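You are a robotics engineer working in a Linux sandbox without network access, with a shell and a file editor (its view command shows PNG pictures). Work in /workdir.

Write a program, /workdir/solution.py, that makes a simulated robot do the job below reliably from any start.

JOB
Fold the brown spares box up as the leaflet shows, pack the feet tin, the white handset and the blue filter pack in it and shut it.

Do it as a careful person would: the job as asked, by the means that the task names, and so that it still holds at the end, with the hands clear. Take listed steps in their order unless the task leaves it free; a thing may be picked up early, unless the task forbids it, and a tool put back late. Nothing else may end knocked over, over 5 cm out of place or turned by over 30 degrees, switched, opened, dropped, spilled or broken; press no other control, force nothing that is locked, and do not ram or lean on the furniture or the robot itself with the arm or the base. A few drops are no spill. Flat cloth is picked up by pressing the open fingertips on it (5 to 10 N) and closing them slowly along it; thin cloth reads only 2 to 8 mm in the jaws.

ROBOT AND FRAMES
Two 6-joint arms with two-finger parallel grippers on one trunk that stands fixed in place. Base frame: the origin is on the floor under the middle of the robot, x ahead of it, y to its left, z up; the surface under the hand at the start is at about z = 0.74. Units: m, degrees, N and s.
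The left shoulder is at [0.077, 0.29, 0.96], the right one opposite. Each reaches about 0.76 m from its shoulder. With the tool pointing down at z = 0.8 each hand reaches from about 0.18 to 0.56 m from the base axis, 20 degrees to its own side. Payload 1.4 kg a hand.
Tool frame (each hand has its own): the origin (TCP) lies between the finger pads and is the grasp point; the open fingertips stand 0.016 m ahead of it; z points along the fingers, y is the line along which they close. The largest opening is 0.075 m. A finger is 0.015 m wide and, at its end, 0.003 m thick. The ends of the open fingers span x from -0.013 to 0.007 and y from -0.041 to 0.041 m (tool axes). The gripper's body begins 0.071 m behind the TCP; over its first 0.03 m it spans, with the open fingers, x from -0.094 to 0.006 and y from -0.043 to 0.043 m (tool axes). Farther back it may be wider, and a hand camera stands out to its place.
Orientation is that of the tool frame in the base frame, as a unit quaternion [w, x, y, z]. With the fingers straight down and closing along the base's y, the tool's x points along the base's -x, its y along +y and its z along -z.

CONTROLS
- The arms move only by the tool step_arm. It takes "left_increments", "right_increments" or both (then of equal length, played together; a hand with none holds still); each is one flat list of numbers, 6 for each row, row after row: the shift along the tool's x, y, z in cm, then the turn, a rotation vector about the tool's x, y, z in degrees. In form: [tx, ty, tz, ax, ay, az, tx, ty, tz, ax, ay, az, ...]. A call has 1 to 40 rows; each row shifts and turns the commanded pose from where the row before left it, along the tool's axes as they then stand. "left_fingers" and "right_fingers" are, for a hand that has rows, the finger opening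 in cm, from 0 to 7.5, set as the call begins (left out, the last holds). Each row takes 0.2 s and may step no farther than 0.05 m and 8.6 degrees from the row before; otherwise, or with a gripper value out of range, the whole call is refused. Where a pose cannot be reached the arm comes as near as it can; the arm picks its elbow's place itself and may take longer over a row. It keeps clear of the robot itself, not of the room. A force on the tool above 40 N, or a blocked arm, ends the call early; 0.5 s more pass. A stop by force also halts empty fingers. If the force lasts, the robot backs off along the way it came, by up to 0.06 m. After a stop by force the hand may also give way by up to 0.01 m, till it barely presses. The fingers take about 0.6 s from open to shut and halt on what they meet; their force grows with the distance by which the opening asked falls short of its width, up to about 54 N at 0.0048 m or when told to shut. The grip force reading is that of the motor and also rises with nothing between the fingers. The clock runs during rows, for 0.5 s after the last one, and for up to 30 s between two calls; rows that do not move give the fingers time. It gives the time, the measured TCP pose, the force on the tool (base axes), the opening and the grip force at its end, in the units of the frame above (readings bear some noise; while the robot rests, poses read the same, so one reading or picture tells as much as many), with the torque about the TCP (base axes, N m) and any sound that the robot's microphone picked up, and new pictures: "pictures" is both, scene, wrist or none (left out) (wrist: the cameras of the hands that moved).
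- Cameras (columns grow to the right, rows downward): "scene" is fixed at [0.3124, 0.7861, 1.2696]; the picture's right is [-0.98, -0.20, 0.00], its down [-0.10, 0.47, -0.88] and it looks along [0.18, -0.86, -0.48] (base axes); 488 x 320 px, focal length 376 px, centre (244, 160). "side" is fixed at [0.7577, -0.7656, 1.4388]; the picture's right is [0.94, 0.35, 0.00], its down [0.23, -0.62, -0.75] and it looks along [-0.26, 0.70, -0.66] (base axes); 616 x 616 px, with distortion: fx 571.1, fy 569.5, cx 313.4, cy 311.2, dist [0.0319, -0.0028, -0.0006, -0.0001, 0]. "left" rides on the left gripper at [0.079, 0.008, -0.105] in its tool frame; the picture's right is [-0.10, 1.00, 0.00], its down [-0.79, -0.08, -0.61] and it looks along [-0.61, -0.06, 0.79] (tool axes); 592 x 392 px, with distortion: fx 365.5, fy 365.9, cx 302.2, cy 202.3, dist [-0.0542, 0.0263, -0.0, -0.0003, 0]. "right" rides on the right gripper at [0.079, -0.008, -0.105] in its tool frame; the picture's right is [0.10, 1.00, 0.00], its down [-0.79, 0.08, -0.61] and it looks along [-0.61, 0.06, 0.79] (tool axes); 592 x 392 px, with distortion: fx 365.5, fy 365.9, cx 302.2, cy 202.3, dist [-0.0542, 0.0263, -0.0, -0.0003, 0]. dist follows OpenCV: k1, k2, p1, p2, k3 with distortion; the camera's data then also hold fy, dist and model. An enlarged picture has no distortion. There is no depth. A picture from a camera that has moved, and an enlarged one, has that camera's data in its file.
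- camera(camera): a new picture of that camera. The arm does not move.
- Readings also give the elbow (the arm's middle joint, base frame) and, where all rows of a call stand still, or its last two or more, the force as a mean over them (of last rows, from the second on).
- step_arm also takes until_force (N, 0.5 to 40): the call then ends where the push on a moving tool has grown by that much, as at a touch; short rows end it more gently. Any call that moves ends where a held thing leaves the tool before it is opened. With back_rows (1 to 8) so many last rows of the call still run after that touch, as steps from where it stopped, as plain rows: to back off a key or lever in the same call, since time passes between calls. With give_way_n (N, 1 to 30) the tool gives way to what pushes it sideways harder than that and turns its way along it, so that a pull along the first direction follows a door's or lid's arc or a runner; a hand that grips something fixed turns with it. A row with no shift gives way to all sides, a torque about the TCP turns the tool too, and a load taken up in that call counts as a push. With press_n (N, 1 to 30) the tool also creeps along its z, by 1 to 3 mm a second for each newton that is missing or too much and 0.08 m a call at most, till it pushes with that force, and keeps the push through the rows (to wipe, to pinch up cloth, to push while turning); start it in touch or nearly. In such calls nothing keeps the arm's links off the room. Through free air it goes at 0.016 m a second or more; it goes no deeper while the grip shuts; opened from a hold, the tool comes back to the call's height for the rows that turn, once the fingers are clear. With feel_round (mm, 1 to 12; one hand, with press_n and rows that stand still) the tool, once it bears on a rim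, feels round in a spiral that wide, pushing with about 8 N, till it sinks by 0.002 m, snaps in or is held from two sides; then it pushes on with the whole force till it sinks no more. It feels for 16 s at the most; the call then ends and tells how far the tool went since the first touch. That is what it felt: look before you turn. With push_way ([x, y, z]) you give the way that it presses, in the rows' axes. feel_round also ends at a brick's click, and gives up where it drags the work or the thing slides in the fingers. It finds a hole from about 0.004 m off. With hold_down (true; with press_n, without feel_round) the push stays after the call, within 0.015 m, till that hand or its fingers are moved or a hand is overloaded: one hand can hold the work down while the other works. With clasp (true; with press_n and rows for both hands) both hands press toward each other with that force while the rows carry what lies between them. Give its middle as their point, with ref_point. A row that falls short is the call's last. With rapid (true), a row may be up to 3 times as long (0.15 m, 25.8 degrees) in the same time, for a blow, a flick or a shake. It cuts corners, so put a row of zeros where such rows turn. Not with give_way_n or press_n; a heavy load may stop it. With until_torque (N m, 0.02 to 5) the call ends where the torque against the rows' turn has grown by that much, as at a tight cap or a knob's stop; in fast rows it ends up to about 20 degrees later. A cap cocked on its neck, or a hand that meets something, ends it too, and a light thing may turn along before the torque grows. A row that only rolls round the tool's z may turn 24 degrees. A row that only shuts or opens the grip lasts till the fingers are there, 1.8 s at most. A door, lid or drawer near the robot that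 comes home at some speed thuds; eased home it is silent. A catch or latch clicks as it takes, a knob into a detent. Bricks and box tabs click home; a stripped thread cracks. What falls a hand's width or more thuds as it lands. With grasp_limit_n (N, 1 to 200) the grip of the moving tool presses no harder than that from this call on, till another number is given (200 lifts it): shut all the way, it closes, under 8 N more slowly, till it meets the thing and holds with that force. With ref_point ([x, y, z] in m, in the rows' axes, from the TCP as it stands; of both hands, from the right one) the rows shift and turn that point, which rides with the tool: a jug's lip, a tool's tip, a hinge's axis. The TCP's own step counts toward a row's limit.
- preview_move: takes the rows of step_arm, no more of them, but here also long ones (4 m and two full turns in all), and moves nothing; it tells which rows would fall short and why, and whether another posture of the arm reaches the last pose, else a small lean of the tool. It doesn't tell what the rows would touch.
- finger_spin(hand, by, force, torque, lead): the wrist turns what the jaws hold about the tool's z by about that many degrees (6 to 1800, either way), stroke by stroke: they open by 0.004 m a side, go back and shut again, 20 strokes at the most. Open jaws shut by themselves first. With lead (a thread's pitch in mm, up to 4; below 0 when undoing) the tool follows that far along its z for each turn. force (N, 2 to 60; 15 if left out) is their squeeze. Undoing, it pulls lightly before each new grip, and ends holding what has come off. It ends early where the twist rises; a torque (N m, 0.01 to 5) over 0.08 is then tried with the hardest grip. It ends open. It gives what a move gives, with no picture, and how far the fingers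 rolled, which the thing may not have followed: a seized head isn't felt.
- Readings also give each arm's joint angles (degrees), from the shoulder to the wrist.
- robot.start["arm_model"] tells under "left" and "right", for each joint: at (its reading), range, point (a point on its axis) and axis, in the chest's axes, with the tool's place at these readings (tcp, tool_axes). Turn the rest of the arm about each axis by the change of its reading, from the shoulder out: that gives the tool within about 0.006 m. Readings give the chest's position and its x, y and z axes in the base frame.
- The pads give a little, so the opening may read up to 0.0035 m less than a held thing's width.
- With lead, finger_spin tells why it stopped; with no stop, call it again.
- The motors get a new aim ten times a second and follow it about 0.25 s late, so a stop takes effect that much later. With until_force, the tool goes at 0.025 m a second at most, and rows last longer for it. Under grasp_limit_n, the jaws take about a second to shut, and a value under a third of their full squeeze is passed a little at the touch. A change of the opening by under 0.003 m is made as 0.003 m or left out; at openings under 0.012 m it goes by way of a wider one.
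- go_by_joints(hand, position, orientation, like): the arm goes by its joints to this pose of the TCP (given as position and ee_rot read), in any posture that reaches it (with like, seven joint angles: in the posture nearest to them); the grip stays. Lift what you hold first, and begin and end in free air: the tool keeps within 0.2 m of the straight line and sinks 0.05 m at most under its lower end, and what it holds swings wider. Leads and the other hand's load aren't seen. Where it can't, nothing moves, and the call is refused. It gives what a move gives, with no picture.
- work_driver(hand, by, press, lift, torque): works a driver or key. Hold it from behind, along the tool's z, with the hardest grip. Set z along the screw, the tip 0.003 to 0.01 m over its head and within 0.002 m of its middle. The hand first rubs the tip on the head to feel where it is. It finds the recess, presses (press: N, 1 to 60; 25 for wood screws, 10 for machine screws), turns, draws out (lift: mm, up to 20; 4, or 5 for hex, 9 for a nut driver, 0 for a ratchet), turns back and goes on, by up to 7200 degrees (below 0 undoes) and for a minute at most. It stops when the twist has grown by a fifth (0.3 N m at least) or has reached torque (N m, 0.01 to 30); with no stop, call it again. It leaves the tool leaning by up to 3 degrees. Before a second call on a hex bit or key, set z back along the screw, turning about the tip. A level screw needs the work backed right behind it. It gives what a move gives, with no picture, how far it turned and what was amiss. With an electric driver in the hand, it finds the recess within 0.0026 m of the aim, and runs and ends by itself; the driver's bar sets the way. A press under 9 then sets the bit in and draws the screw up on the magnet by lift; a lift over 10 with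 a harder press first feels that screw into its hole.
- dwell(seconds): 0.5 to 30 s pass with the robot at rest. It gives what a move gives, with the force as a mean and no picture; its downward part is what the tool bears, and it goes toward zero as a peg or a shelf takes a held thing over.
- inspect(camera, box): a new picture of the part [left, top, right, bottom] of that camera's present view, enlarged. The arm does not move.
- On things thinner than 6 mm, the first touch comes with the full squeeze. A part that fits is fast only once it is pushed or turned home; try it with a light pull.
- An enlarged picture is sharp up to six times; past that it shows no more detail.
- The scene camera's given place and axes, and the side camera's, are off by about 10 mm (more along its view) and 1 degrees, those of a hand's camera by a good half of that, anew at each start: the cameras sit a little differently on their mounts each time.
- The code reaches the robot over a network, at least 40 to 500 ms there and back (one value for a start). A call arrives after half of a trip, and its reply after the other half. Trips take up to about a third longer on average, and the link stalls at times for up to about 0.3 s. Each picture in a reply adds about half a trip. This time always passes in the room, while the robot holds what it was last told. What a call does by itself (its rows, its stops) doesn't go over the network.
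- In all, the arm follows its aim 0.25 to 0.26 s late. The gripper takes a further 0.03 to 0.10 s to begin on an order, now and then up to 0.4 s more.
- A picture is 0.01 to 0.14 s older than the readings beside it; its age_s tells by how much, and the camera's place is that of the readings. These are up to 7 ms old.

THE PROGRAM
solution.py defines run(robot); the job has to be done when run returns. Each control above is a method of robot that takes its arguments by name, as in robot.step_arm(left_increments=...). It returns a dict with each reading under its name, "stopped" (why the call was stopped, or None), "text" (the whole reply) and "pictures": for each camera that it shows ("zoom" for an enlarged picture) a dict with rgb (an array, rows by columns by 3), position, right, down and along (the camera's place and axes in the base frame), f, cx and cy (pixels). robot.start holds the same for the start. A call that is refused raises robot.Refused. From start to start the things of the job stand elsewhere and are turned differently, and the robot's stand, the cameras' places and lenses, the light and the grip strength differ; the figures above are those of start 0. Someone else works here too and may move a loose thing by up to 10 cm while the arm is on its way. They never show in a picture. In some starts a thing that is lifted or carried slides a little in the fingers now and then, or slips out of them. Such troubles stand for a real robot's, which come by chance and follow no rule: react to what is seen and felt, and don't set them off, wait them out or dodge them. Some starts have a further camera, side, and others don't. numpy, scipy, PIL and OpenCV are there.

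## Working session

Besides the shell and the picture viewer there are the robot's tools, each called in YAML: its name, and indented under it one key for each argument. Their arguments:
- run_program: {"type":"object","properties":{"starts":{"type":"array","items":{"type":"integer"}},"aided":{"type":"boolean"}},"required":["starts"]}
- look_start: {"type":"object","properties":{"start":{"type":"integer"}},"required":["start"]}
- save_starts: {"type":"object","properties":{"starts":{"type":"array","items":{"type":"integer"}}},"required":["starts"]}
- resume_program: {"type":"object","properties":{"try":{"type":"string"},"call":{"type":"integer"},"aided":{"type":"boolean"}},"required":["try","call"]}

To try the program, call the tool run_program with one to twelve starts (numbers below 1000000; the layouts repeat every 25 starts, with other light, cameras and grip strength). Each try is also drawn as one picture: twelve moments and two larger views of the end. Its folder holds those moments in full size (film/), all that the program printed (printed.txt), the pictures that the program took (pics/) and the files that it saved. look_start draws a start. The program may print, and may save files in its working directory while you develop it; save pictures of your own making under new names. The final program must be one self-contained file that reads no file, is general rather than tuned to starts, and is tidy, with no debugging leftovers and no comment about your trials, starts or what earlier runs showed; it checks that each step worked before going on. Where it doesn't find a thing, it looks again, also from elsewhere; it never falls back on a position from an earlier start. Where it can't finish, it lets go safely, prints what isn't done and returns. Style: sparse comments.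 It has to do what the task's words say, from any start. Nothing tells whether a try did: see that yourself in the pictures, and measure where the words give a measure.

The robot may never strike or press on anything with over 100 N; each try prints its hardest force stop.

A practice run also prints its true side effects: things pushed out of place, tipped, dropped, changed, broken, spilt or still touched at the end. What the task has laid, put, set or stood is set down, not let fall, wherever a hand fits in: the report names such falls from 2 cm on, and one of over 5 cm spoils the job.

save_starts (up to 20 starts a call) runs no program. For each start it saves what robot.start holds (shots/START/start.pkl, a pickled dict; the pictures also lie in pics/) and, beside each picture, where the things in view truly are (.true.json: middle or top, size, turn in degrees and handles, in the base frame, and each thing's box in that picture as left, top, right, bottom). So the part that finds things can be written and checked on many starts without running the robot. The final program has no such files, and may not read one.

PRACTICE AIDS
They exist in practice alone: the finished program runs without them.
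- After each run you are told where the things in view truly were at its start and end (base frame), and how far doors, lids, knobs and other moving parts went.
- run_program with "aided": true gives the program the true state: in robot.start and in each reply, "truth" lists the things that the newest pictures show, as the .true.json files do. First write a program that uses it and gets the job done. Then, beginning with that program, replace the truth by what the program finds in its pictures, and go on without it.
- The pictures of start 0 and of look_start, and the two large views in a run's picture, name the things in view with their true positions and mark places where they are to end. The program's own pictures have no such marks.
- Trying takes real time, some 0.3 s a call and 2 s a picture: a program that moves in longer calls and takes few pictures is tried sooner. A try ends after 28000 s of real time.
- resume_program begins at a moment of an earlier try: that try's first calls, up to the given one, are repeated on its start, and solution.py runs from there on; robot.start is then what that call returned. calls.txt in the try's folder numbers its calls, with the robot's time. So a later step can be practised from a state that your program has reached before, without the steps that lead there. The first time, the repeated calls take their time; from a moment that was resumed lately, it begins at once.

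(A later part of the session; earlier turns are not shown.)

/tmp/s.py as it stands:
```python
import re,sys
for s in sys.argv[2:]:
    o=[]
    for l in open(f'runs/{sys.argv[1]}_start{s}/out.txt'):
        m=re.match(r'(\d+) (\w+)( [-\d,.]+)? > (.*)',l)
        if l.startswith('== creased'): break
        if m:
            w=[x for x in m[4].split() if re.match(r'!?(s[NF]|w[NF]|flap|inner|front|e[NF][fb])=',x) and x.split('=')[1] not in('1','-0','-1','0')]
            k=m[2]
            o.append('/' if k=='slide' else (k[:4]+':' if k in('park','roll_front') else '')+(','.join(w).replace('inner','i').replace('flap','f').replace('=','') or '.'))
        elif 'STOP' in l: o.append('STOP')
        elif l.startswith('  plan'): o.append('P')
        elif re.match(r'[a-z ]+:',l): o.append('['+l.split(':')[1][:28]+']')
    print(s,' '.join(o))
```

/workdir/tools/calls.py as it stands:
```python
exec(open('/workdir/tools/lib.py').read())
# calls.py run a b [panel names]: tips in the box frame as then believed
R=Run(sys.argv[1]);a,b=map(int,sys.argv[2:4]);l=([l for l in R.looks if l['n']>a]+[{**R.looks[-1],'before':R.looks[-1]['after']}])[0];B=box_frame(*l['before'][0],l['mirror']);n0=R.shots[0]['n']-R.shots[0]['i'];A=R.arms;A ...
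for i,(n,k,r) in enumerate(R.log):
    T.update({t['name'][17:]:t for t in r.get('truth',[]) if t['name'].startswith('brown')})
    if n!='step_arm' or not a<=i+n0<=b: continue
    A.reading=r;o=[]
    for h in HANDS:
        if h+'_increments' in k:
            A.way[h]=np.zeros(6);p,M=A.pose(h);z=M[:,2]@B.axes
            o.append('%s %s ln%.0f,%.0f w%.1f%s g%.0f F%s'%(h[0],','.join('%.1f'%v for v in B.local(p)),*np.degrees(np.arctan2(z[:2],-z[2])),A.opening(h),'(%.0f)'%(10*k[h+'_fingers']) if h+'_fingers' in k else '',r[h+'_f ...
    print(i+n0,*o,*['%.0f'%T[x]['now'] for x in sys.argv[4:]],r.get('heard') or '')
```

run_program:
  starts: [23,11,38,47,41,46,32,35]
  aided: true

```text
start 23: the program ran to its end; ended at 1800 s after 773 calls; force stops 1, the hardest at 40 N; side effects: none; picture: runs/060_start23/film.png
truly, at the start (base frame, m): brown spares box middle [0.532, 0.082, 0.741], turned 144.0 degrees; feet tin middle [0.488, 0.383, 0.752], turned 80.0 degrees; brown spares box inside top [0.531, 0.08, 0.743], turned 144.0 degrees; white handset middle [0.489, 0.286, 0.748], turned 100.0 degrees; blue filter pack middle [0.727, -0.289, 0.75], turned -154.0 degrees; brown spares box right lid wing middle [0.326, -0.036, 0.741], turned to 0.0 degrees (shut 90.0, open 0.0); brown spares box lid middle [0.408, -0.092, 0.741], turned to -0.0 degrees (shut 90.0, open 0.0); brown spares box lid flap middle [0.351, -0.173, 0.741], turned to 0.0 degrees (shut 90.0, open 0.0); brown spares box right back ear middle [0.381, 0.057, 0.741], turned to 0.0 degrees (shut 90.0, open 0.0); brown spares box back wall middle [0.469, -0.007, 0.741], turned to -0.0 degrees (shut 90.0, open 0.0); brown spares box left lid wing middle [0.487,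 -0.152, 0.741], turned to 0.0 degrees (shut 90.0, open 0.0); brown spares box left back ear middle [0.558, -0.07, 0.741], turned to 0.0 degrees (shut 90.0, open 0.0); brown spares box right side middle [0.444, 0.145, 0.741], turned to 0.0 degrees (shut 90.0, open 0.0); brown spares box left side middle [0.621, 0.018, 0.741], turned to 0.0 degrees (shut 90.0, open 0.0); folded orange t-shirt middle [0.533, -0.408, 0.771], turned -89.0 degrees; brown spares box right front ear middle [0.509, 0.236, 0.741], turned to -0.0 degrees (shut 90.0, open 0.0)
truly, at the end (base frame, m): brown spares box middle [0.437, 0.085, 0.741], turned 178.0 degrees; feet tin middle [0.461, 0.104, 0.755], turned 17.0 degrees; brown spares box inside top [0.437, 0.083, 0.743], turned 178.0 degrees; white handset middle [0.437, 0.04, 0.751], turned 89.0 degrees; blue filter pack middle [0.394, 0.107, 0.753], turned -1.0 degrees; brown spares box wall top middle [0.439, 0.169, 0.787], turned to 88.7 degrees (shut 90.0, open 0.0); brown spares box right front ear middle [0.381, 0.17, 0.764], turned to 89.6 degrees (shut 90.0, open 0.0); brown spares box front wall middle [0.439, 0.172, 0.764], turned to 89.3 degrees (shut 90.0, open 0.0); brown spares box lid flap middle [0.439, 0.16, 0.769], turned to 86.8 degrees (shut 90.0, open 0.0); brown spares box inner wall middle [0.439, 0.165, 0.765], turned to 90.4 degrees (shut 90.0, open 0.0); brown spares box left front ear middle [0.498, 0.167, 0.764], turned to 89.6 degrees (shut 90.0, open 0.0); folded orange t-shirt middle [0.533, -0.408, 0.771], turned -89.0 degrees; brown spares box lid middle [0.437, 0.078, 0.787], turned to 92.7 degrees (shut 90.0, open 0.0); folded orange t-shirt middle [0.531, -0.405, 0.75], turned -91.0 degrees; brown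 spares box right side middle [0.35, 0.088, 0.764], turned to 89.1 degrees (shut 90.0, open 0.0); brown spares box left lid wing middle [0.52, 0.079, 0.769], turned to 87.5 degrees (shut 90.0, open 0.0)
truly, parts that move: brown spares box right lid wing turns from 90 (shut) to 0 (open) degrees: 0 at the start, 0 to 162 on the way, 87.5 at the end; brown spares box lid turns from 90 (shut) to 0 (open) degrees: -0 at the start, -0.4 to 92.7 on the way, 92.7 at the end; brown spares box lid flap turns from 90 (shut) to 0 (open) degrees: 0 at the start, 0 to 112.6 on the way, 86.8 at the end; brown spares box right back ear turns from 90 (shut) to 0 (open) degrees: 0 at the start, -30.9 to 172 on the way, 89.3 at the end; brown spares box back wall turns from 90 (shut) to 0 (open) degrees: -0 at the start, -0.1 to 90.6 on the way, 87.1 at the end; brown spares box left lid wing turns from 90 (shut) to 0 (open) degrees: 0 at the start, 0 to 159.6 on the way, 87.5 at the end; brown spares box left back ear turns from 90 (shut) to 0 (open) degrees: 0 at the start, -28.4 to 172 on the way, 89.3 at the end; brown spares box right side turns from 90 (shut) to 0 (open) degrees: 0 at the start, 0 to 149.8 on the way, 89.1 at the end

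start 11: the program ran to its end; ended at 1719 s after 806 calls; force stops 0; side effects: none; picture: runs/060_start11/film.png
truly, at the start (base frame, m): brown spares box middle [0.482, 0.05, 0.741], turned 160.0 degrees; feet tin middle [0.63, 0.345, 0.752], turned -61.0 degrees; brown spares box inside top [0.481, 0.048, 0.743], turned 160.0 degrees; white handset middle [0.409, 0.289, 0.748], turned -88.0 degrees; blue filter pack middle [0.684, -0.303, 0.75], turned -180.0 degrees; brown spares box right back ear middle [0.343, -0.016, 0.741], turned to 0.0 degrees (shut 90.0, open 0.0); brown spares box right lid wing middle [0.316, -0.121, 0.741], turned to 0.0 degrees (shut 90.0, open 0.0); brown spares box right side middle [0.379, 0.086, 0.741], turned to 0.0 degrees (shut 90.0, open 0.0); brown spares box lid middle [0.41, -0.151, 0.741], turned to -0.0 degrees (shut 90.0, open 0.0); brown spares box back wall middle [0.445, -0.053, 0.741], turned to -0.0 degrees (shut 90.0, open 0.0); brown spares box right front ear middle [0.416, 0.191, 0.741], turned to -0.0 degrees (shut 90.0, open 0.0); brown spares box lid flap middle [0.377, -0.245, 0.741], turned to 0.0 degrees (shut 90.0, open 0.0); brown spares box front wall middle [0.518, 0.153, 0.741], turned to -0.0 degrees (shut 90.0, open 0.0); brown spares box left lid wing middle [0.503, -0.188, 0.741], turned to 0.0 degrees (shut 90.0, open 0.0); brown spares box wall top middle [0.527, 0.177, 0.741], turned to 0.0 degrees (shut 90.0, open 0.0); brown spares box left back ear middle [0.548, -0.089, 0.741], turned to 0.0 degrees (shut 90.0, open 0.0)
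truly, at the end (base frame, m): brown spares box middle [0.373, 0.112, 0.741], turned 176.0 degrees; feet tin middle [0.401, 0.129, 0.755], turned -134.0 degrees; white handset middle [0.366, 0.062, 0.751], turned -94.0 degrees; blue filter pack middle [0.335, 0.131, 0.753], turned -3.0 degrees; brown spares box wall top middle [0.378, 0.195, 0.787], turned to 89.2 degrees (shut 90.0, open 0.0); brown spares box front wall middle [0.379, 0.198, 0.764], turned to 89.3 degrees (shut 90.0, open 0.0); brown spares box lid flap middle [0.378, 0.187, 0.769], turned to 86.8 degrees (shut 90.0, open 0.0); brown spares box inner wall middle [0.378, 0.191, 0.764], turned to 89.9 degrees (shut 90.0, open 0.0); brown spares box left front ear middle [0.436, 0.191, 0.764], turned to 89.6 degrees (shut 90.0, open 0.0); brown spares box lid middle [0.372, 0.104, 0.787], turned to 92.6 degrees (shut 90.0, open 0.0); brown spares box right lid wing middle [0.29, 0.113, 0.77], turned to 89.3 degrees (shut 90.0, open 0.0); brown spares box right side middle [0.286, 0.117, 0.764], turned to 89.1 degrees (shut 90.0, open 0.0); folded orange t-shirt middle [0.433, -0.458, 0.771], turned -89.0 degrees; brown spares box left lid wing middle [0.455, 0.102, 0.77], turned to 87.5 degrees (shut 90.0, open 0.0); brown spares box left side middle [0.459, 0.106, 0.764], turned to 89.1 degrees (shut 90.0, open 0.0); folded orange t-shirt middle [0.431, -0.455, 0.75], turned -91.0 degrees
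truly, parts that move: brown spares box right back ear turns from 90 (shut) to 0 (open) degrees: 0 at the start, -27.9 to 172 on the way, 89.3 at the end; brown spares box right lid wing turns from 90 (shut) to 0 (open) degrees: 0 at the start, 0 to 162.3 on the way, 89.3 at the end; brown spares box right side turns from 90 (shut) to 0 (open) degrees: 0 at the start, 0 to 148.9 on the way, 89.1 at the end; brown spares box lid turns from 90 (shut) to 0 (open) degrees: -0 at the start, -0.5 to 92.6 on the way, 92.6 at the end; brown spares box back wall turns from 90 (shut) to 0 (open) degrees: -0 at the start, -0.1 to 90.6 on the way, 87.1 at the end; brown spares box right front ear turns from 90 (shut) to 0 (open) degrees: -0 at the start, -27.7 to 172 on the way, 89.6 at the end; brown spares box lid flap turns from 90 (shut) to 0 (open) degrees: 0 at the start, 0 to 113.7 on the way, 86.8 at the end; brown spares box front wall turns from 90 (shut) to 0 (open) degrees: -0 at the start, -0.1 to 90.7 on the way, 89.3 at the end

start 38: the program ran to its end; ended at 1732 s after 712 calls; force stops 0; side effects: none; picture: runs/060_start38/film.png
truly, at the start (base frame, m): brown spares box middle [0.434, 0.121, 0.741], turned 166.0 degrees; feet tin middle [0.375, 0.392, 0.752], turned 33.0 degrees; brown spares box inside top [0.433, 0.119, 0.743], turned 166.0 degrees; white handset middle [0.548, 0.425, 0.748], turned -33.0 degrees; blue filter pack middle [0.617, -0.232, 0.75], turned -34.0 degrees; brown spares box right front ear middle [0.356, 0.256, 0.741], turned to -0.0 degrees (shut 90.0, open 0.0); brown spares box right lid wing middle [0.284, -0.064, 0.741], turned to 0.0 degrees (shut 90.0, open 0.0); brown spares box right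 back ear middle [0.301, 0.043, 0.741], turned to 0.0 degrees (shut 90.0, open 0.0); brown spares box wall top middle [0.467, 0.252, 0.741], turned to 0.0 degrees (shut 90.0, open 0.0); brown spares box inner wall middle [0.474, 0.276, 0.741], turned to 0.0 degrees (shut 90.0, open 0.0); brown spares box front wall middle [0.461, 0.227, 0.741], turned to -0.0 degrees (shut 90.0, open 0.0); brown spares box lid middle [0.381, -0.086, 0.741], turned to -0.0 degrees (shut 90.0, open 0.0); brown spares box right side middle [0.328, 0.148, 0.741], turned to 0.0 degrees (shut 90.0, open 0.0); brown spares box back wall middle [0.407, 0.015, 0.741], turned to -0.0 degrees (shut 90.0, open 0.0); brown spares box lid flap middle [0.356, -0.182, 0.741], turned to 0.0 degrees (shut 90.0, open 0.0); brown spares box left lid wing middle [0.476, -0.113, 0.741], turned to 0.0 degrees (shut 90.0, open 0.0)
truly, at the end (base frame, m): brown spares box middle [0.433, 0.11, 0.741], turned 178.0 degrees; feet tin middle [0.461, 0.135, 0.755], turned -178.0 degrees; brown spares box inside top [0.433, 0.109, 0.743], turned 178.0 degrees; white handset middle [0.424, 0.064, 0.751], turned -92.0 degrees; blue filter pack middle [0.389, 0.141, 0.753], turned -2.0 degrees; brown spares box wall top middle [0.435, 0.194, 0.787], turned to 88.8 degrees (shut 90.0, open 0.0); folded orange t-shirt middle [0.433, -0.358, 0.771], turned -89.0 degrees; brown spares box right front ear middle [0.377, 0.196, 0.764], turned to 89.6 degrees (shut 90.0, open 0.0); brown spares box front wall middle [0.435, 0.197, 0.764], turned to 89.3 degrees (shut 90.0, open 0.0); brown spares box lid flap middle [0.435, 0.186, 0.769], turned to 86.8 degrees (shut 90.0, open 0.0); brown spares box inner wall middle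 [0.435, 0.19, 0.765], turned to 90.3 degrees (shut 90.0, open 0.0); folded orange t-shirt middle [0.431, -0.355, 0.75], turned -91.0 degrees; brown spares box left front ear middle [0.494, 0.192, 0.764], turned to 89.6 degrees (shut 90.0, open 0.0); brown spares box lid middle [0.433, 0.103, 0.787], turned to 92.6 degrees (shut 90.0, open 0.0); brown spares box right lid wing middle [0.35, 0.109, 0.769], turned to 89.2 degrees (shut 90.0, open 0.0); brown spares box right side middle [0.346, 0.113, 0.764], turned to 89.1 degrees (shut 90.0, open 0.0)
truly, parts that move: brown spares box right front ear turns from 90 (shut) to 0 (open) degrees: -0 at the start, -33.4 to 172 on the way, 89.6 at the end; brown spares box right lid wing turns from 90 (shut) to 0 (open) degrees: 0 at the start, 0 to 163.4 on the way, 89.2 at the end; brown spares box right back ear turns from 90 (shut) to 0 (open) degrees: 0 at the start, -33.9 to 172 on the way, 89.3 at the end; brown spares box wall top turns from 90 (shut) to 0 (open) degrees: 0 at the start, 0 to 97.4 on the way, 88.8 at the end; brown spares box inner wall turns from 90 (shut) to 0 (open) degrees: 0 at the start, 0 to 110.7 on the way, 90.3 at the end; brown spares box front wall turns from 90 (shut) to 0 (open) degrees: -0 at the start, -0.1 to 90.6 on the way, 89.3 at the end; brown spares box lid turns from 90 (shut) to 0 (open) degrees: -0 at the start, -0.5 to 92.6 on the way, 92.6 at the end; brown spares box right side turns from 90 (shut) to 0 (open) degrees: 0 at the start, 0 to 150.4 on the way, 89.1 at the end

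start 47: the program ran to its end; ended at 1777 s after 781 calls; force stops 0; side effects: sb box roll is still touched; sb box lid is still touched; picture: runs/060_start47/film.png
truly, at the start (base frame, m): brown spares box middle [0.397, 0.123, 0.741], turned 170.0 degrees; feet tin middle [0.353, 0.431, 0.752], turned 100.0 degrees; brown spares box inside top [0.397, 0.121, 0.743], turned 170.0 degrees; white handset middle [0.54, 0.379, 0.748], turned 109.0 degrees; blue filter pack middle [0.514, -0.229, 0.75], turned -96.0 degrees; brown spares box right front ear middle [0.309, 0.252, 0.741], turned to -0.0 degrees (shut 90.0, open 0.0); brown spares box right lid wing middle [0.262, -0.073, 0.741], turned to 0.0 degrees (shut 90.0, open 0.0); brown spares box right back ear middle [0.271, 0.035, 0.741], turned to 0.0 degrees (shut 90.0, open 0.0); brown spares box inner wall middle [0.425, 0.281, 0.741], turned to 0.0 degrees (shut 90.0, open 0.0); brown spares box lid middle [0.36, -0.087, 0.741], turned to -0.0 degrees (shut 90.0, open 0.0); brown spares box wall top middle [0.421, 0.256, 0.741], turned to 0.0 degrees (shut 90.0, open 0.0); brown spares box front wall middle [0.416, 0.23, 0.741], turned to -0.0 degrees (shut 90.0, open 0.0); brown spares box back wall middle [0.378, 0.015, 0.741], turned to -0.0 degrees (shut 90.0, open 0.0); brown spares box right side middle [0.29, 0.142, 0.741], turned to -0.0 degrees (shut 90.0, open 0.0); brown spares box lid flap middle [0.342, -0.185, 0.741], turned to 0.0 degrees (shut 90.0, open 0.0); brown spares box left lid wing middle [0.457, -0.107, 0.741], turned to 0.0 degrees (shut 90.0, open 0.0)
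truly, at the end (base frame, m): brown spares box middle [0.392, 0.111, 0.741], turned -180.0 degrees; feet tin middle [0.419, 0.126, 0.755], turned -54.0 degrees; brown spares box inside top [0.392, 0.109, 0.743], turned -180.0 degrees; white handset middle [0.395, 0.064, 0.751], turned 90.0 degrees; blue filter pack middle [0.345, 0.143, 0.753], turned -1.0 degrees; brown spares box wall top middle [0.392, 0.194, 0.787], turned to 90.3 degrees (shut 90.0, open 0.0); brown spares box lid flap middle [0.392, 0.186, 0.769], turned to 86.8 degrees (shut 90.0, open 0.0); brown spares box inner wall middle [0.392, 0.19, 0.764], turned to 88.8 degrees (shut 90.0, open 0.0); brown spares box front wall middle [0.392, 0.198, 0.764], turned to 89.3 degrees (shut 90.0, open 0.0); brown spares box right front ear middle [0.334, 0.194, 0.764], turned to 89.6 degrees (shut 90.0, open 0.0); brown spares box lid middle [0.392, 0.103, 0.787], turned to 92.6 degrees (shut 90.0, open 0.0); brown spares box left front ear middle [0.45, 0.194, 0.764], turned to 89.6 degrees (shut 90.0, open 0.0); brown spares box right lid wing middle [0.31, 0.106, 0.769], turned to 88.5 degrees (shut 90.0, open 0.0); brown spares box right side middle [0.305, 0.11, 0.764], turned to 89.2 degrees (shut 90.0, open 0.0); brown spares box left lid wing middle [0.474, 0.107, 0.769], turned to 89.4 degrees (shut 90.0, open 0.0); brown spares box left side middle [0.479, 0.111, 0.764], turned to 89.2 degrees (shut 90.0, open 0.0)
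truly, parts that move: brown spares box right front ear turns from 90 (shut) to 0 (open) degrees: -0 at the start, -70.3 to 172 on the way, 89.6 at the end; brown spares box right lid wing turns from 90 (shut) to 0 (open) degrees: 0 at the start, 0 to 161.5 on the way, 88.5 at the end; brown spares box right back ear turns from 90 (shut) to 0 (open) degrees: 0 at the start, -70.5 to 172 on the way, 89.3 at the end; brown spares box inner wall turns from 90 (shut) to 0 (open) degrees: 0 at the start, 0 to 110.7 on the way, 88.8 at the end; brown spares box lid turns from 90 (shut) to 0 (open) degrees: -0 at the start, -0.3 to 92.6 on the way, 92.6 at the end; brown spares box wall top turns from 90 (shut) to 0 (open) degrees: 0 at the start, 0 to 97.7 on the way, 90.3 at the end; brown spares box front wall turns from 90 (shut) to 0 (open) degrees: -0 at the start, -0.1 to 90.5 on the way, 89.3 at the end; brown spares box back wall turns from 90 (shut) to 0 (open) degrees: -0 at the start, -0.1 to 90.6 on the way, 87.1 at the end

start 41: the program ran to its end; ended at 1867 s after 846 calls; force stops 2, the hardest at 40 N; side effects: none; picture: runs/060_start41/film.png
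truly, at the start (base frame, m): brown spares box middle [0.479, 0.176, 0.741], turned -169.0 degrees; feet tin middle [0.449, 0.451, 0.752], turned 146.0 degrees; brown spares box inside top [0.479, 0.174, 0.743], turned -169.0 degrees; white handset middle [0.7, 0.175, 0.748], turned 42.0 degrees; blue filter pack middle [0.681, -0.163, 0.75], turned -136.0 degrees; brown spares box right lid wing middle [0.423, -0.055, 0.741], turned to 0.0 degrees (shut 90.0, open 0.0); brown spares box right back ear middle [0.393, 0.049, 0.741], turned to 0.0 degrees (shut 90.0, open 0.0); brown spares box right front ear middle [0.351, 0.265, 0.741], turned to -0.0 degrees (shut 90.0, open 0.0); brown spares box right side middle [0.372, 0.155, 0.741], turned to 0.0 degrees (shut 90.0, open 0.0); brown spares box front wall middle [0.458, 0.283, 0.741], turned to -0.0 degrees (shut 90.0, open 0.0); brown spares box wall top middle [0.453, 0.309, 0.741], turned to 0.0 degrees (shut 90.0, open 0.0); brown spares box inner wall middle [0.448, 0.334, 0.741], turned to 0.0 degrees (shut 90.0, open 0.0); brown spares box lid middle [0.52, -0.033, 0.741], turned to -0.0 degrees (shut 90.0, open 0.0); brown spares box back wall middle [0.5, 0.069, 0.741], turned to -0.0 degrees (shut 90.0, open 0.0); brown spares box lid flap middle [0.539, -0.131, 0.741], turned to 0.0 degrees (shut 90.0, open 0.0); brown spares box left front ear middle [0.565, 0.307, 0.741], turned to -0.0 degrees (shut 90.0, open 0.0)
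truly, at the end (base frame, m): brown spares box middle [0.424, 0.082, 0.741], turned -180.0 degrees; feet tin middle [0.448, 0.099, 0.77], turned -19.0 degrees; brown spares box inside top [0.424, 0.08, 0.743], turned -180.0 degrees; white handset middle [0.7, 0.175, 0.748], turned 42.0 degrees; blue filter pack middle [0.681, -0.163, 0.75], turned -136.0 degrees; folded orange t-shirt middle [0.486, -0.369, 0.771], turned -87.0 degrees; folded orange t-shirt middle [0.487, -0.366, 0.75], turned -89.0 degrees; brown spares box wall top middle [0.424, 0.166, 0.787], turned to 85.8 degrees (shut 90.0, open 0.0); brown spares box right front ear middle [0.365, 0.165, 0.765], turned to 89.6 degrees (shut 90.0, open 0.0); brown spares box front wall middle [0.424, 0.169, 0.764], turned to 89.4 degrees (shut 90.0, open 0.0); brown spares box inner wall middle [0.424, 0.162, 0.765], turned to 93.2 degrees (shut 90.0, open 0.0); brown spares box left front ear middle [0.482, 0.166, 0.765], turned to 89.6 degrees (shut 90.0, open 0.0); brown spares box lid flap middle [0.424, -0.228, 0.752], turned to 33.6 degrees (shut 90.0, open 0.0); brown spares box right side middle [0.337, 0.082, 0.764], turned to 88.9 degrees (shut 90.0, open 0.0); brown spares box left lid wing middle [0.509, -0.134, 0.759], turned to 81.6 degrees (shut 90.0, open 0.0); brown spares box left side middle [0.511, 0.082, 0.764], turned to 88.9 degrees (shut 90.0, open 0.0)
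truly, parts that move: brown spares box right lid wing turns from 90 (shut) to 0 (open) degrees: 0 at the start, 0 to 158.7 on the way, 87 at the end; brown spares box right back ear turns from 90 (shut) to 0 (open) degrees: 0 at the start, -29.2 to 172 on the way, 89.1 at the end; brown spares box right front ear turns from 90 (shut) to 0 (open) degrees: -0 at the start, -28.9 to 172 on the way, 89.6 at the end; brown spares box right side turns from 90 (shut) to 0 (open) degrees: 0 at the start, 0 to 149.2 on the way, 88.9 at the end; brown spares box front wall turns from 90 (shut) to 0 (open) degrees: -0 at the start, -0.1 to 90.6 on the way, 89.4 at the end; brown spares box wall top turns from 90 (shut) to 0 (open) degrees: 0 at the start, 0 to 97.5 on the way, 85.8 at the end; brown spares box inner wall turns from 90 (shut) to 0 (open) degrees: 0 at the start, -0.1 to 107.4 on the way, 93.2 at the end; brown spares box lid turns from 90 (shut) to 0 (open) degrees: -0 at the start, -0.1 to 0.4 on the way, -0 at the end

start 46: the program ran to its end; ended at 525 s after 230 calls; force stops 0; side effects: none; picture: runs/060_start46/film.png
truly, at the start (base frame, m): brown spares box middle [0.415, 0.247, 0.741], turned 172.0 degrees; feet tin middle [0.342, 0.509, 0.752], turned 56.0 degrees; brown spares box inside top [0.415, 0.245, 0.743], turned 172.0 degrees; white handset middle [0.505, 0.494, 0.748], turned 107.0 degrees; blue filter pack middle [0.751, -0.213, 0.75], turned -173.0 degrees; brown spares box right lid wing middle [0.286, 0.047, 0.741], turned to 0.0 degrees (shut 90.0, open 0.0); brown spares box right front ear middle [0.324, 0.373, 0.741], turned to -0.0 degrees (shut 90.0, open 0.0); brown spares box inner wall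 middle [0.439, 0.405, 0.741], turned to 0.0 degrees (shut 90.0, open 0.0); brown spares box wall top middle [0.435, 0.38, 0.741], turned to 0.0 degrees (shut 90.0, open 0.0); brown spares box front wall middle [0.431, 0.355, 0.741], turned to -0.0 degrees (shut 90.0, open 0.0); brown spares box lid middle [0.384, 0.036, 0.741], turned to -0.0 degrees (shut 90.0, open 0.0); brown spares box right back ear middle [0.292, 0.155, 0.741], turned to 0.0 degrees (shut 90.0, open 0.0); brown spares box lid flap middle [0.37, -0.063, 0.741], turned to 0.0 degrees (shut 90.0, open 0.0); brown spares box right side middle [0.307, 0.263, 0.741], turned to 0.0 degrees (shut 90.0, open 0.0); brown spares box back wall middle [0.399, 0.138, 0.741], turned to -0.0 degrees (shut 90.0, open 0.0); brown spares box left front ear middle [0.54, 0.341, 0.741], turned to -0.0 degrees (shut 90.0, open 0.0)
truly, at the end (base frame, m): brown spares box middle [0.365, 0.124, 0.742], turned -170.0 degrees; feet tin middle [0.342, 0.509, 0.752], turned 56.0 degrees; brown spares box inside top [0.365, 0.123, 0.743], turned -170.0 degrees; white handset middle [0.505, 0.494, 0.748], turned 107.0 degrees; blue filter pack middle [0.751, -0.213, 0.75], turned -173.0 degrees; brown spares box inner wall middle [0.337, 0.283, 0.742], turned to -0.0 degrees (shut 90.0, open 0.0); brown spares box lid flap middle [0.419, -0.184, 0.742], turned to 0.0 degrees (shut 90.0, open 0.0); folded orange t-shirt middle [0.434, -0.311, 0.771], turned -89.0 degrees; brown spares box wall top middle [0.342, 0.257, 0.742], turned to 0.0 degrees (shut 90.0, open 0.0); brown spares box left front ear middle [0.442, 0.251, 0.761], turned to -0.0 degrees (shut 90.0, open 0.0); folded orange t-shirt middle [0.432, -0.308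, 0.75], turned -91.0 degrees; brown spares box front wall middle [0.346, 0.232, 0.742], turned to 0.0 degrees (shut 90.0, open 0.0); brown spares box right lid wing middle [0.305, -0.106, 0.742], turned to 0.1 degrees (shut 90.0, open 0.0); brown spares box lid middle [0.402, -0.086, 0.741], turned to 0.1 degrees (shut 90.0, open 0.0); brown spares box right front ear middle [0.249, 0.217, 0.761], turned to 0.0 degrees (shut 90.0, open 0.0); brown spares box left lid wing middle [0.5, -0.071, 0.742], turned to 0.1 degrees (shut 90.0, open 0.0)
truly, parts that move: brown spares box right lid wing turns from 90 (shut) to 0 (open) degrees: 0 at the start, 0 to 0.1 on the way, 0.1 at the end; brown spares box right front ear turns from 90 (shut) to 0 (open) degrees: -0 at the start, -0 to -0 on the way, 0 at the end; brown spares box inner wall turns from 90 (shut) to 0 (open) degrees: 0 at the start, 0 to 0 on the way, -0 at the end; brown spares box wall top turns from 90 (shut) to 0 (open) degrees: 0 at the start, 0 to 0 on the way, 0 at the end; brown spares box front wall turns from 90 (shut) to 0 (open) degrees: -0 at the start, -0 to 0.1 on the way, 0 at the end; brown spares box lid turns from 90 (shut) to 0 (open) degrees: -0 at the start, -0 to 0.1 on the way, 0.1 at the end; brown spares box right back ear turns from 90 (shut) to 0 (open) degrees: 0 at the start, 0 to 0 on the way, 0 at the end; brown spares box lid flap turns from 90 (shut) to 0 (open) degrees: 0 at the start, 0 to 0 on the way, 0 at the end

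start 32: the program ran to its end; ended at 1628 s after 677 calls; force stops 0; side effects: sb box is still touched; sb box front is still touched; sb box inner is still touched; picture: runs/060_start32/film.png
truly, at the start (base frame, m): brown spares box middle [0.382, 0.06, 0.741], turned 174.0 degrees; feet tin middle [0.56, 0.257, 0.752], turned 84.0 degrees; brown spares box inside top [0.382, 0.058, 0.743], turned 174.0 degrees; white handset middle [0.553, 0.37, 0.748], turned 144.0 degrees; blue filter pack middle [0.742, -0.308, 0.75], turned 169.0 degrees; brown spares box right back ear middle [0.263, -0.038, 0.741], turned to 0.0 degrees (shut 90.0, open 0.0); brown spares box right lid wing middle [0.262, -0.146, 0.741], turned to 0.0 degrees (shut 90.0, open 0.0); brown spares box back wall middle [0.371, -0.049, 0.741], turned to -0.0 degrees (shut 90.0, open 0.0); brown spares box lid middle [0.361, -0.152, 0.741], turned to -0.0 degrees (shut 90.0, open 0.0); brown spares box right side middle [0.273, 0.07, 0.741], turned to 0.0 degrees (shut 90.0, open 0.0); brown spares box left back ear middle [0.479, -0.059, 0.741], turned to 0.0 degrees (shut 90.0, open 0.0); brown spares box lid flap middle [0.351, -0.251, 0.741], turned to 0.0 degrees (shut 90.0, open 0.0); brown spares box left lid wing middle [0.459, -0.165, 0.741], turned to 0.0 degrees (shut 90.0, open 0.0); brown spares box left side middle [0.49, 0.049, 0.741], turned to 0.0 degrees (shut 90.0, open 0.0); brown spares box right front ear middle [0.284, 0.182, 0.741], turned to -0.0 degrees (shut 90.0, open 0.0); brown spares box front wall middle [0.392, 0.169, 0.741], turned to -0.0 degrees (shut 90.0, open 0.0)
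truly, at the end (base frame, m): brown spares box middle [0.407, 0.136, 0.741], turned 179.0 degrees; feet tin middle [0.56, 0.257, 0.752], turned 84.0 degrees; brown spares box inside top [0.407, 0.135, 0.743], turned 179.0 degrees; white handset middle [0.553, 0.37, 0.748], turned 144.0 degrees; blue filter pack middle [0.742, -0.308, 0.75], turned 169.0 degrees; brown spares box front wall middle [0.409, 0.223, 0.764], turned to 90.6 degrees (shut 90.0, open 0.0); brown spares box inner wall middle [0.409, 0.216, 0.768], turned to 119.7 degrees (shut 90.0, open 0.0); brown spares box wall top middle [0.409, 0.219, 0.788], turned to 59.4 degrees (shut 90.0, open 0.0); brown spares box right front ear middle [0.35, 0.221, 0.765], turned to 90.0 degrees (shut 90.0, open 0.0); brown spares box left back ear middle [0.467, 0.053, 0.765], turned to 93.4 degrees (shut 90.0, open 0.0); brown spares box left side middle [0.494, 0.135, 0.764], turned to 88.3 degrees (shut 90.0, open 0.0); brown spares box left front ear middle [0.468, 0.218, 0.765], turned to 90.0 degrees (shut 90.0, open 0.0); brown spares box back wall middle [0.405, 0.027, 0.741], turned to 0.0 degrees (shut 90.0, open 0.0); brown spares box right back ear middle [0.344, 0.055, 0.765], turned to 90.2 degrees (shut 90.0, open 0.0); brown spares box right side middle [0.32, 0.138, 0.764], turned to 88.0 degrees (shut 90.0, open 0.0); brown spares box lid middle [0.403, -0.077, 0.741], turned to -0.0 degrees (shut 90.0, open 0.0)
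truly, parts that move: brown spares box right back ear turns from 90 (shut) to 0 (open) degrees: 0 at the start, -21.7 to 171.9 on the way, 90.2 at the end; brown spares box right lid wing turns from 90 (shut) to 0 (open) degrees: 0 at the start, 0 to 0 on the way, 0 at the end; brown spares box back wall turns from 90 (shut) to 0 (open) degrees: -0 at the start, -0.1 to 0.1 on the way, 0 at the end; brown spares box lid turns from 90 (shut) to 0 (open) degrees: -0 at the start, -0.1 to 0.3 on the way, -0 at the end; brown spares box right side turns from 90 (shut) to 0 (open) degrees: 0 at the start, 0 to 146.4 on the way, 88 at the end; brown spares box left back ear turns from 90 (shut) to 0 (open) degrees: 0 at the start, -28.9 to 172 on the way, 93.4 at the end; brown spares box lid flap turns from 90 (shut) to 0 (open) degrees: 0 at the start, 0 to 0 on the way, 0 at the end; brown spares box left lid wing turns from 90 (shut) to 0 (open) degrees: 0 at the start, 0 to 0 on the way, 0 at the end

start 35: the program ran to its end; ended at 140 s after 60 calls; force stops 0; side effects: ft tee is still touched; picture: runs/060_start35/film.png
truly, at the start (base frame, m): brown spares box middle [0.336, -0.061, 0.742], turned 8.0 degrees; feet tin middle [0.223, 0.359, 0.752], turned -129.0 degrees; brown spares box inside top [0.336, -0.06, 0.744], turned 8.0 degrees; white handset middle [0.418, 0.329, 0.748], turned 151.0 degrees; blue filter pack middle [0.644, -0.32, 0.75], turned 79.0 degrees; brown spares box left side middle [0.228, -0.076, 0.742], turned to 0.0 degrees (shut 90.0, open 0.0); brown spares box lid middle [0.307, 0.15, 0.742], turned to -0.0 degrees (shut 90.0, open 0.0); brown spares box right lid wing middle [0.405, 0.166, 0.743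], turned to -0.0 degrees (shut 90.0, open 0.0); brown spares box lid flap middle [0.293, 0.248, 0.742], turned to -0.0 degrees (shut 90.0, open 0.0); brown spares box left back ear middle [0.213, 0.031, 0.742], turned to 0.0 degrees (shut 90.0, open 0.0); brown spares box back wall middle [0.321, 0.047, 0.742], turned to -0.0 degrees (shut 90.0, open 0.0); brown spares box left front ear middle [0.244, -0.187, 0.742], turned to -0.0 degrees (shut 90.0, open 0.0); brown spares box front wall middle [0.351, -0.17, 0.742], turned to -0.0 degrees (shut 90.0, open 0.0); brown spares box right back ear middle [0.429, 0.061, 0.743], turned to -0.0 degrees (shut 90.0, open 0.0); brown spares box left lid wing middle [0.208, 0.139, 0.742], turned to 0.0 degrees (shut 90.0, open 0.0); brown spares box wall top middle [0.355, -0.195, 0.742], turned to -0.0 degrees (shut 90.0, open 0.0)
truly, at the end (base frame, m): brown spares box middle [0.328, -0.068, 0.742], turned 13.0 degrees; feet tin middle [0.223, 0.359, 0.752], turned -129.0 degrees; brown spares box inside top [0.327, -0.067, 0.743], turned 13.0 degrees; white handset middle [0.418, 0.329, 0.748], turned 151.0 degrees; blue filter pack middle [0.644, -0.32, 0.75], turned 79.0 degrees; brown spares box right side middle [0.434, -0.043, 0.742], turned to 0.5 degrees (shut 90.0, open 0.0); orange t-shirt middle [0.561, -0.069, 0.764], its own corners (two of the hem, then the upper outer ends) [[0.485, -0.086, 0.742], [0.56, -0.073, 0.741], [0.613, -0.169, 0.741], [0.507, 0.01, 0.741]], the middle of its top edge [0.648, -0.093, 0.745], 21% lying open; brown spares box right front ear middle [0.459, -0.152, 0.742], turned to -0.0 degrees (shut 90.0, open 0.0); brown spares box lid middle [0.279, 0.14, 0.742], turned to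 0.0 degrees (shut 90.0, open 0.0); brown spares box right lid wing middle [0.375, 0.165, 0.742], turned to 0.1 degrees (shut 90.0, open 0.0); brown spares box right back ear middle [0.409, 0.062, 0.742], turned to 0.4 degrees (shut 90.0, open 0.0); brown spares box lid flap middle [0.257, 0.236, 0.742], turned to 0.0 degrees (shut 90.0, open 0.0); brown spares box back wall middle [0.303, 0.038, 0.742], turned to 0.1 degrees (shut 90.0, open 0.0); brown spares box front wall middle [0.353, -0.175, 0.742], turned to -0.0 degrees (shut 90.0, open 0.0); brown spares box left lid wing middle [0.182, 0.12, 0.742], turned to 0.1 degrees (shut 90.0, open 0.0); brown spares box wall top middle [0.358, -0.2, 0.742], turned to -0.0 degrees (shut 90.0, open 0.0)
truly, parts that move: brown spares box left side turns from 90 (shut) to 0 (open) degrees: 0 at the start, 0 to 0 on the way, 0 at the end; brown spares box lid turns from 90 (shut) to 0 (open) degrees: -0 at the start, -0 to 0.1 on the way, 0 at the end; brown spares box right lid wing turns from 90 (shut) to 0 (open) degrees: -0 at the start, -0 to 0.1 on the way, 0.1 at the end; brown spares box lid flap turns from 90 (shut) to 0 (open) degrees: -0 at the start, -0 to -0 on the way, 0 at the end; brown spares box left back ear turns from 90 (shut) to 0 (open) degrees: 0 at the start, 0 to 0.5 on the way, 0.5 at the end; brown spares box back wall turns from 90 (shut) to 0 (open) degrees: -0 at the start, -0 to 0.5 on the way, 0.1 at the end; brown spares box left front ear turns from 90 (shut) to 0 (open) degrees: -0 at the start, -0 to -0 on the way, -0 at the end; brown spares box front wall turns from 90 (shut) to 0 (open) degrees: -0 at the start, -0 to -0 on the way, -0 at the end
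```

```bash
cd /workdir; cp /tmp/s.py tools/brief.py; for s in 23 11 38 47 41 46 32 35; do echo "# $s: $(grep -E '^(==|FAILED|end)' runs/060_start$s/out.txt | cut -c1-34 | sed 's/== //' | tr '\n' ';')"; done; python3 tools/brief.py 060 41 47; echo; cut -c1-150 runs/060_start46/out.txt; echo; sed -n '/== ears/,$p' runs/060_start32/out.txt | cut -c1-130; cut -c1-130 runs/060_start35/out.txt
```

```text
# 23: survey 15 2min;free 15 2min;sides 225 17min;ears 309 24min;front 495 37min;creased 658 48min;packed 726 53min;shut 773 58min;end 09:13 10:11 773 cpu 123 at=425;
# 11: survey 15 2min;free 15 2min;sides 161 12min;ears 273 21min;front 452 33min;creased 689 47min;packed 759 52min;shut 806 57min;end 09:14 10:11 806 cpu 127 at=377;
# 38: survey 15 2min;free 15 2min;sides 229 17min;ears 299 23min;front 450 36min;creased 599 46min;packed 665 50min;shut 712 56min;end 09:13 10:09 712 cpu 122 at=416;
# 47: survey 15 2min;free 15 2min;sides 214 17min;ears 284 23min;front 439 35min;creased 686 49min;packed 739 53min;FAILED REAL TIME LIMIT;end 09:14 10:12 781 cpu 117 at=385;
# 41: survey 15 2min;free 15 2min;sides 237 16min;ears 328 24min;front 506 36min;creased 718 49min;FAILED REAL TIME LIMIT;end 09:13 10:11 846 cpu 144 at=419;
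# 46: survey 15 2min;free 15 2min;FAILED setting a side upright;end 09:14 09:32 230 cpu 37 at=356,;
# 32: survey 15 2min;free 15 2min;sides 206 16min;ears 304 25min;FAILED REAL TIME LIMIT;end 09:14 10:12 677 cpu 92 at=401,;
# 35: survey 15 2min;FAILED REAL TIME LIMIT;end 09:13 10:13 60 cpu 18 at=319,-;
41 / sF17 STOP sF43,!sF32 sF12 / sF27 sF59 / sN10 sN22 sN35 sN59 sF58 sF86,eFf-10,eFb-7 sN85,eNf-9,eNb-14 / sN86,eNb6 sN68,eNb88 sF79,eFb77 sF70,eFb88 sN67,eNf89 eFf87 i7 i11,!i7 i16,!i10 i18,!i13 i26,!i18 sN87 sF87 front20,!front24 roll:front91,!i93 front90,i90,sN90,eNf90,sF90,eFf90 wF13,!wF19 wF26,!wF36 wF85 / wN10,!wN4 wN12 wN9,!wN14 / wN26,!wN32 wN76 wN85 f8,!f15 f16,!f23 f29,!f34
47 park:. / sF17 sF36,!sF32 sF64 / sN13 sN30 sN55 sF80,eFf2 sF92,eFf-23,eFb-23 sN78 sN92,eNf-35,eNb-36 sN80,eNb91 sF81,eFb84 eFb90 sN76,eNf89 sF77,eFf88 i9 i14 i21 sN88 sF92 front24 roll:front82,i97,!front89,!i89 front90,i90,sN90,eNf90,sF90,eFf90 wF14 wF31 wF84 wF91 . wN2 . wN5 wN15 wN33 wN68 wN81 wN90 f21 f41

found 408,244,-98.8 agree 0.97 415,247,-98.3 edge 0.265 tin=337,509,56 hand=499,493,-164 pack=740,-217,96
== survey 15 2min
== free 15 2min
15 slide 398,124,-90.0 > at=394,142,-90.7   
22 raising > at=397,142,-90.9 sF=4   
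37 raising > at=400,142,-91.2 sF=13 !sF=18  
55 raising > at=402,142,-91.4 sF=35   
70 raising > at=404,142,-91.5 sF=62   
87 slide 426,124,-90.0 > at=427,117,-90.2   
94 slide 426,124,-90.0 > at=425,129,-90.2   
101 raising > at=425,128,-90.2 sN=5   
116 raising > at=422,128,-89.9 sN=7   
133 raising > at=420,129,-89.7 sN=11 !sN=15  
149 raising > at=419,129,-89.6 sN=30   
164 raising > at=418,128,-89.6 sN=58   
182 setting > at=394,124,-84.0 eFf=-2   
196 setting > at=369,118,-78.3 sF=60 eFf=-1 eFb=2   
209 slide 398,124,-90.0 > at=385,129,-87.0   
216 setting > at=357,123,-80.4 sF=61 eFf=-2 eFb=1   
FAILED setting a side upright
end 09:14 09:32 230 cpu 37 at=356,123,-80.6 sN=58 sF=59

== ears 304 25min
  plan pinch left 90 y=-12 pitch=15 room=8
304 lifting > at=399,103,-92.0 inner=8 !inner=3  
  plan pinch left 90 y=-12 pitch=15 room=8
320 lifting > at=399,108,-92.0 inner=9 !ridge=5 !inner=4  
  plan pinch left 90 y=-12 pitch=15 room=8
337 lifting > at=400,114,-92.0 !inner=5  
  plan pinch left 90 y=-12 pitch=15 room=8
355 lifting > at=400,120,-92.2 inner=14 !inner=10  
  plan pinch left 90 y=-12 pitch=15 room=8
373 lifting > at=400,124,-92.1 inner=17 !inner=11  
  plan pinch left 90 y=-12 pitch=15 room=8
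389 lifting > at=400,128,-92.2 inner=22 !inner=14  
405 setting > at=400,128,-92.1 sN=84   
418 setting > sF=88   
431 crease_ridge > front=16 ridge=40 !front=21 !ridge=14 !inner=44  
   STOP [('roll_front', 1670)] +474  the held thing left the tool; the commanded pose is
locking the front wall: the wall has not rolled over
456 roll_front > at=401,128,-92.0 front=54 ridge=7 inner=100 !ridge=34 !inner=73  
   STOP [('roll_front', 1670)] +523  the held thing left the tool; the commanded pose is
507 roll_front > at=401,128,-92.1 front=50 ridge=35 inner=74   
locking the front wall: the wall has not rolled over
565 roll_front > at=401,129,-92.0 front=52 ridge=10 inner=85 !ridge=22 !inner=73  
590 roll_front > at=401,129,-91.9 ridge=19 inner=90 !ridge=34 !inner=73  
   STOP [('roll_front', 1670)] +660  the held thing left the tool; the commanded pose is
FAILED REAL TIME LIMIT
end 09:14 10:12 677 cpu 92 at=401,130,-91.8 front=91 ridge=59 inner=120 sN=88 eNf=90 eNb=90 sF=88 eFf=90 eFb=93
found 328,-69,96.8 agree 0.99 336,-61,98.0 edge 0.139 tin=388,-572,147!223,353,-130 hand=416,318,-120 pack=629,-334,168
== survey 15 2min
15 draw_out 288,-79,91.1 PIN 478,-65,1 > at=319,-78,101.3   
  plan draw_out left y=161 x=1 heading=-7 lean=0 pin_heading=4 pin_lean=0 room=-6
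drawing the box out: left hand out of reach, approached as far as the arm can: row 1 (row 1: the arm would meet the robot's body; 
32 draw_out 279,-68,95.6 PIN 481,-80,1 FIRM > at=321,-75,102.2   
FAILED REAL TIME LIMIT
end 09:13 10:13 60 cpu 18 at=319,-76,102.0
```

```bash
cd /workdir; echo 46; python3 tools/calls.py 060.46 183 193 'left side' | cut -c1-90; echo 32; python3 tools/calls.py 060.32 438 451 'front wall' 'wall top' 'inner wall'| cut -c1-90; n=$(grep -m1 'crease_ridge >' runs/060_start38/out.txt | cut -d' ' -f1); echo 38; python3 tools/calls.py 060.38 $((n+7)) $((n+20)) 'front wall' 'wall top' 'inner wall'| cut -c1-90; sed -n '/== creased/,$p' runs/060_start41/out.txt | cut -c1-130
```

```text
46
183 r 4.1,184.8,99.9 ln-0,-0 w0.0(0) g42 F4,3,-0 58 
184 r 3.9,183.5,13.1 ln-0,-0 w0.0 g42 F-1,0,1 58 
185 r 1.9,182.0,2.7 ln-0,-1 w0.0 g42 F0,0,1 58 
186 r 6.4,188.6,-4.6 ln0,0 w0.0 g41 F-0,0,15 58 
187 l -123.5,-22.4,84.9 ln3,1 w0.0(0) g46 F6,-1,-0 58 
188 l -119.8,-23.4,21.7 ln4,1 w0.0 g45 F-0,-0,0 58 
189 l -71.7,-24.2,24.9 ln1,2 w0.0 g45 F-8,-1,3 100 
190 l -57.7,-26.7,13.3 ln3,1 w0.0 g45 F-5,-1,4 100 
191 l -106.8,-23.6,92.5 ln3,1 w0.0 g46 F0,0,-1 59 
192 r 11.6,190.3,-0.8 ln1,1 w0.0 g41 F-1,0,2 59 
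193 r 7.0,189.7,97.9 ln0,0 w0.0 g42 F-0,0,-0 59 
32
438 l 19.5,-167.8,12.9 ln1,50 w24.4 g0 F-2,-2,-1 -0 6 14 
439 l 19.4,-165.6,17.3 ln0,50 w4.0(0) g14 F-0,-2,2 -0 9 20 
440 l 20.3,-86.5,82.6 ln1,-14 w2.4 g16 F3,-4,0 77 11 18 
441 l 20.0,-142.2,62.6 ln0,27 w2.4 g17 F2,1,-0 38 9 17 
442 l 18.8,-139.6,64.0 ln0,28 w26.4(26) g0 F2,-0,0 37 8 16 
443 l 15.8,-123.8,35.2 ln-0,28 w26.4 g0 F0,-0,0 37 8 16 
444 l 15.5,-123.8,34.9 ln-0,28 w2.0(0) g49 F-0,-4,4 41 7 15 
445 l 16.4,-136.9,6.1 ln0,-18 w2.0 g50 F1,-1,5 2 34 72 
446 l 15.4,-138.5,4.3 ln0,-19 w6.6(7) g2 F1,-1,8 -0 28 74 
447 l 15.7,-137.0,3.6 ln0,-19 w2.2(0) g50 F1,1,10 -0 27 82 
448 l 16.6,-129.9,30.8 ln0,-14 w2.0 g51 F-2,-0,-1 31 19 54 
449 l 17.2,-127.3,30.5 ln0,-13 w30.2(30) g0 F-2,0,-1 27 15 47 
450 l 14.3,-109.8,99.1 ln-1,-12 w30.0 g0 F-0,-1,-1 21 14 44 
451 l 18.8,-182.9,110.3 ln0,-13 w30.0 g0 F-3,1,-1 21 14 44 
38
379 l 14.2,-163.2,13.1 ln-0,50 w23.8 g0 F-2,-1,-2 0 5 17 
380 l 14.1,-158.8,20.6 ln-0,52 w2.7(0) g16 F1,-2,0 1 8 28 
381 l 16.1,-83.7,79.2 ln-0,-14 w2.3 g15 F4,-3,-2 82 7 16 
382 l 15.6,-136.8,62.2 ln-0,28 w2.3 g16 F2,1,-1 44 5 15 
383 l 15.5,-136.3,62.9 ln-0,28 w26.5(26) g0 F2,1,0 40 5 15 
384 l 12.7,-119.7,36.1 ln-1,28 w26.5 g0 F0,-0,0 40 5 15 
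385 l 12.7,-119.7,36.0 ln-1,28 w2.3(0) g50 F-0,-3,4 45 4 13 
386 l 14.0,-131.4,4.9 ln-0,-18 w2.3 g50 F0,-1,4 -0 81 28 
387 l 12.9,-133.0,2.2 ln-0,-19 w8.2(7) g1 F2,-1,7 -0 74 29 
388 l 12.5,-131.8,2.6 ln-0,-19 w3.1(0) g50 F2,-1,7 -0 85 26 
389 l 13.2,-125.1,30.9 ln-0,-13 w2.3 g50 F-3,0,-1 33 57 14 
390 l 15.2,-123.6,30.3 ln0,-12 w30.4(30) g0 F-3,1,-1 26 48 16 
391 l 12.9,-106.2,98.2 ln-0,-12 w30.4 g0 F-1,-0,-1 22 45 17 
392 l 9.4,-180.1,106.9 ln-0,-12 w30.4 g0 F-3,0,-0 22 45 17 
== creased 718 49min
701 folding > at=419,86,-89.3 eNb=87 eFb=84   
720 sweep_ear > at=418,86,-89.2 eNb=86 eFb=85   agree 0.85/4
   STOP [('carry', 1426)] +742  the force on the tool passed its limit at 40 N (the
738 fetch >    
754 tin=479,472,152
packing the feet tin: the feet tin is not in the jaws
754 fetch > at=418,86,-89.0  tin=487,471,170 
packing the feet tin: the feet tin is not under the hand
776 fetch > at=418,86,-89.1   
packing the feet tin: the feet tin is not under the hand
781 fetch >    
packing the feet tin: the feet tin is not under the hand
797 fetch > at=418,86,-89.2   
813 fetch > at=418,86,-89.3  tin=448,112,-179!443,103,-18 
FAILED REAL TIME LIMIT
end 09:13 10:11 846 cpu 144 at=419,86,-89.4 front=89 ridge=86 inner=93 flap=34 sN=89 wN=87 eNf=90 eNb=89 sF=89 wF=82 eFf=90 eFb=87
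```

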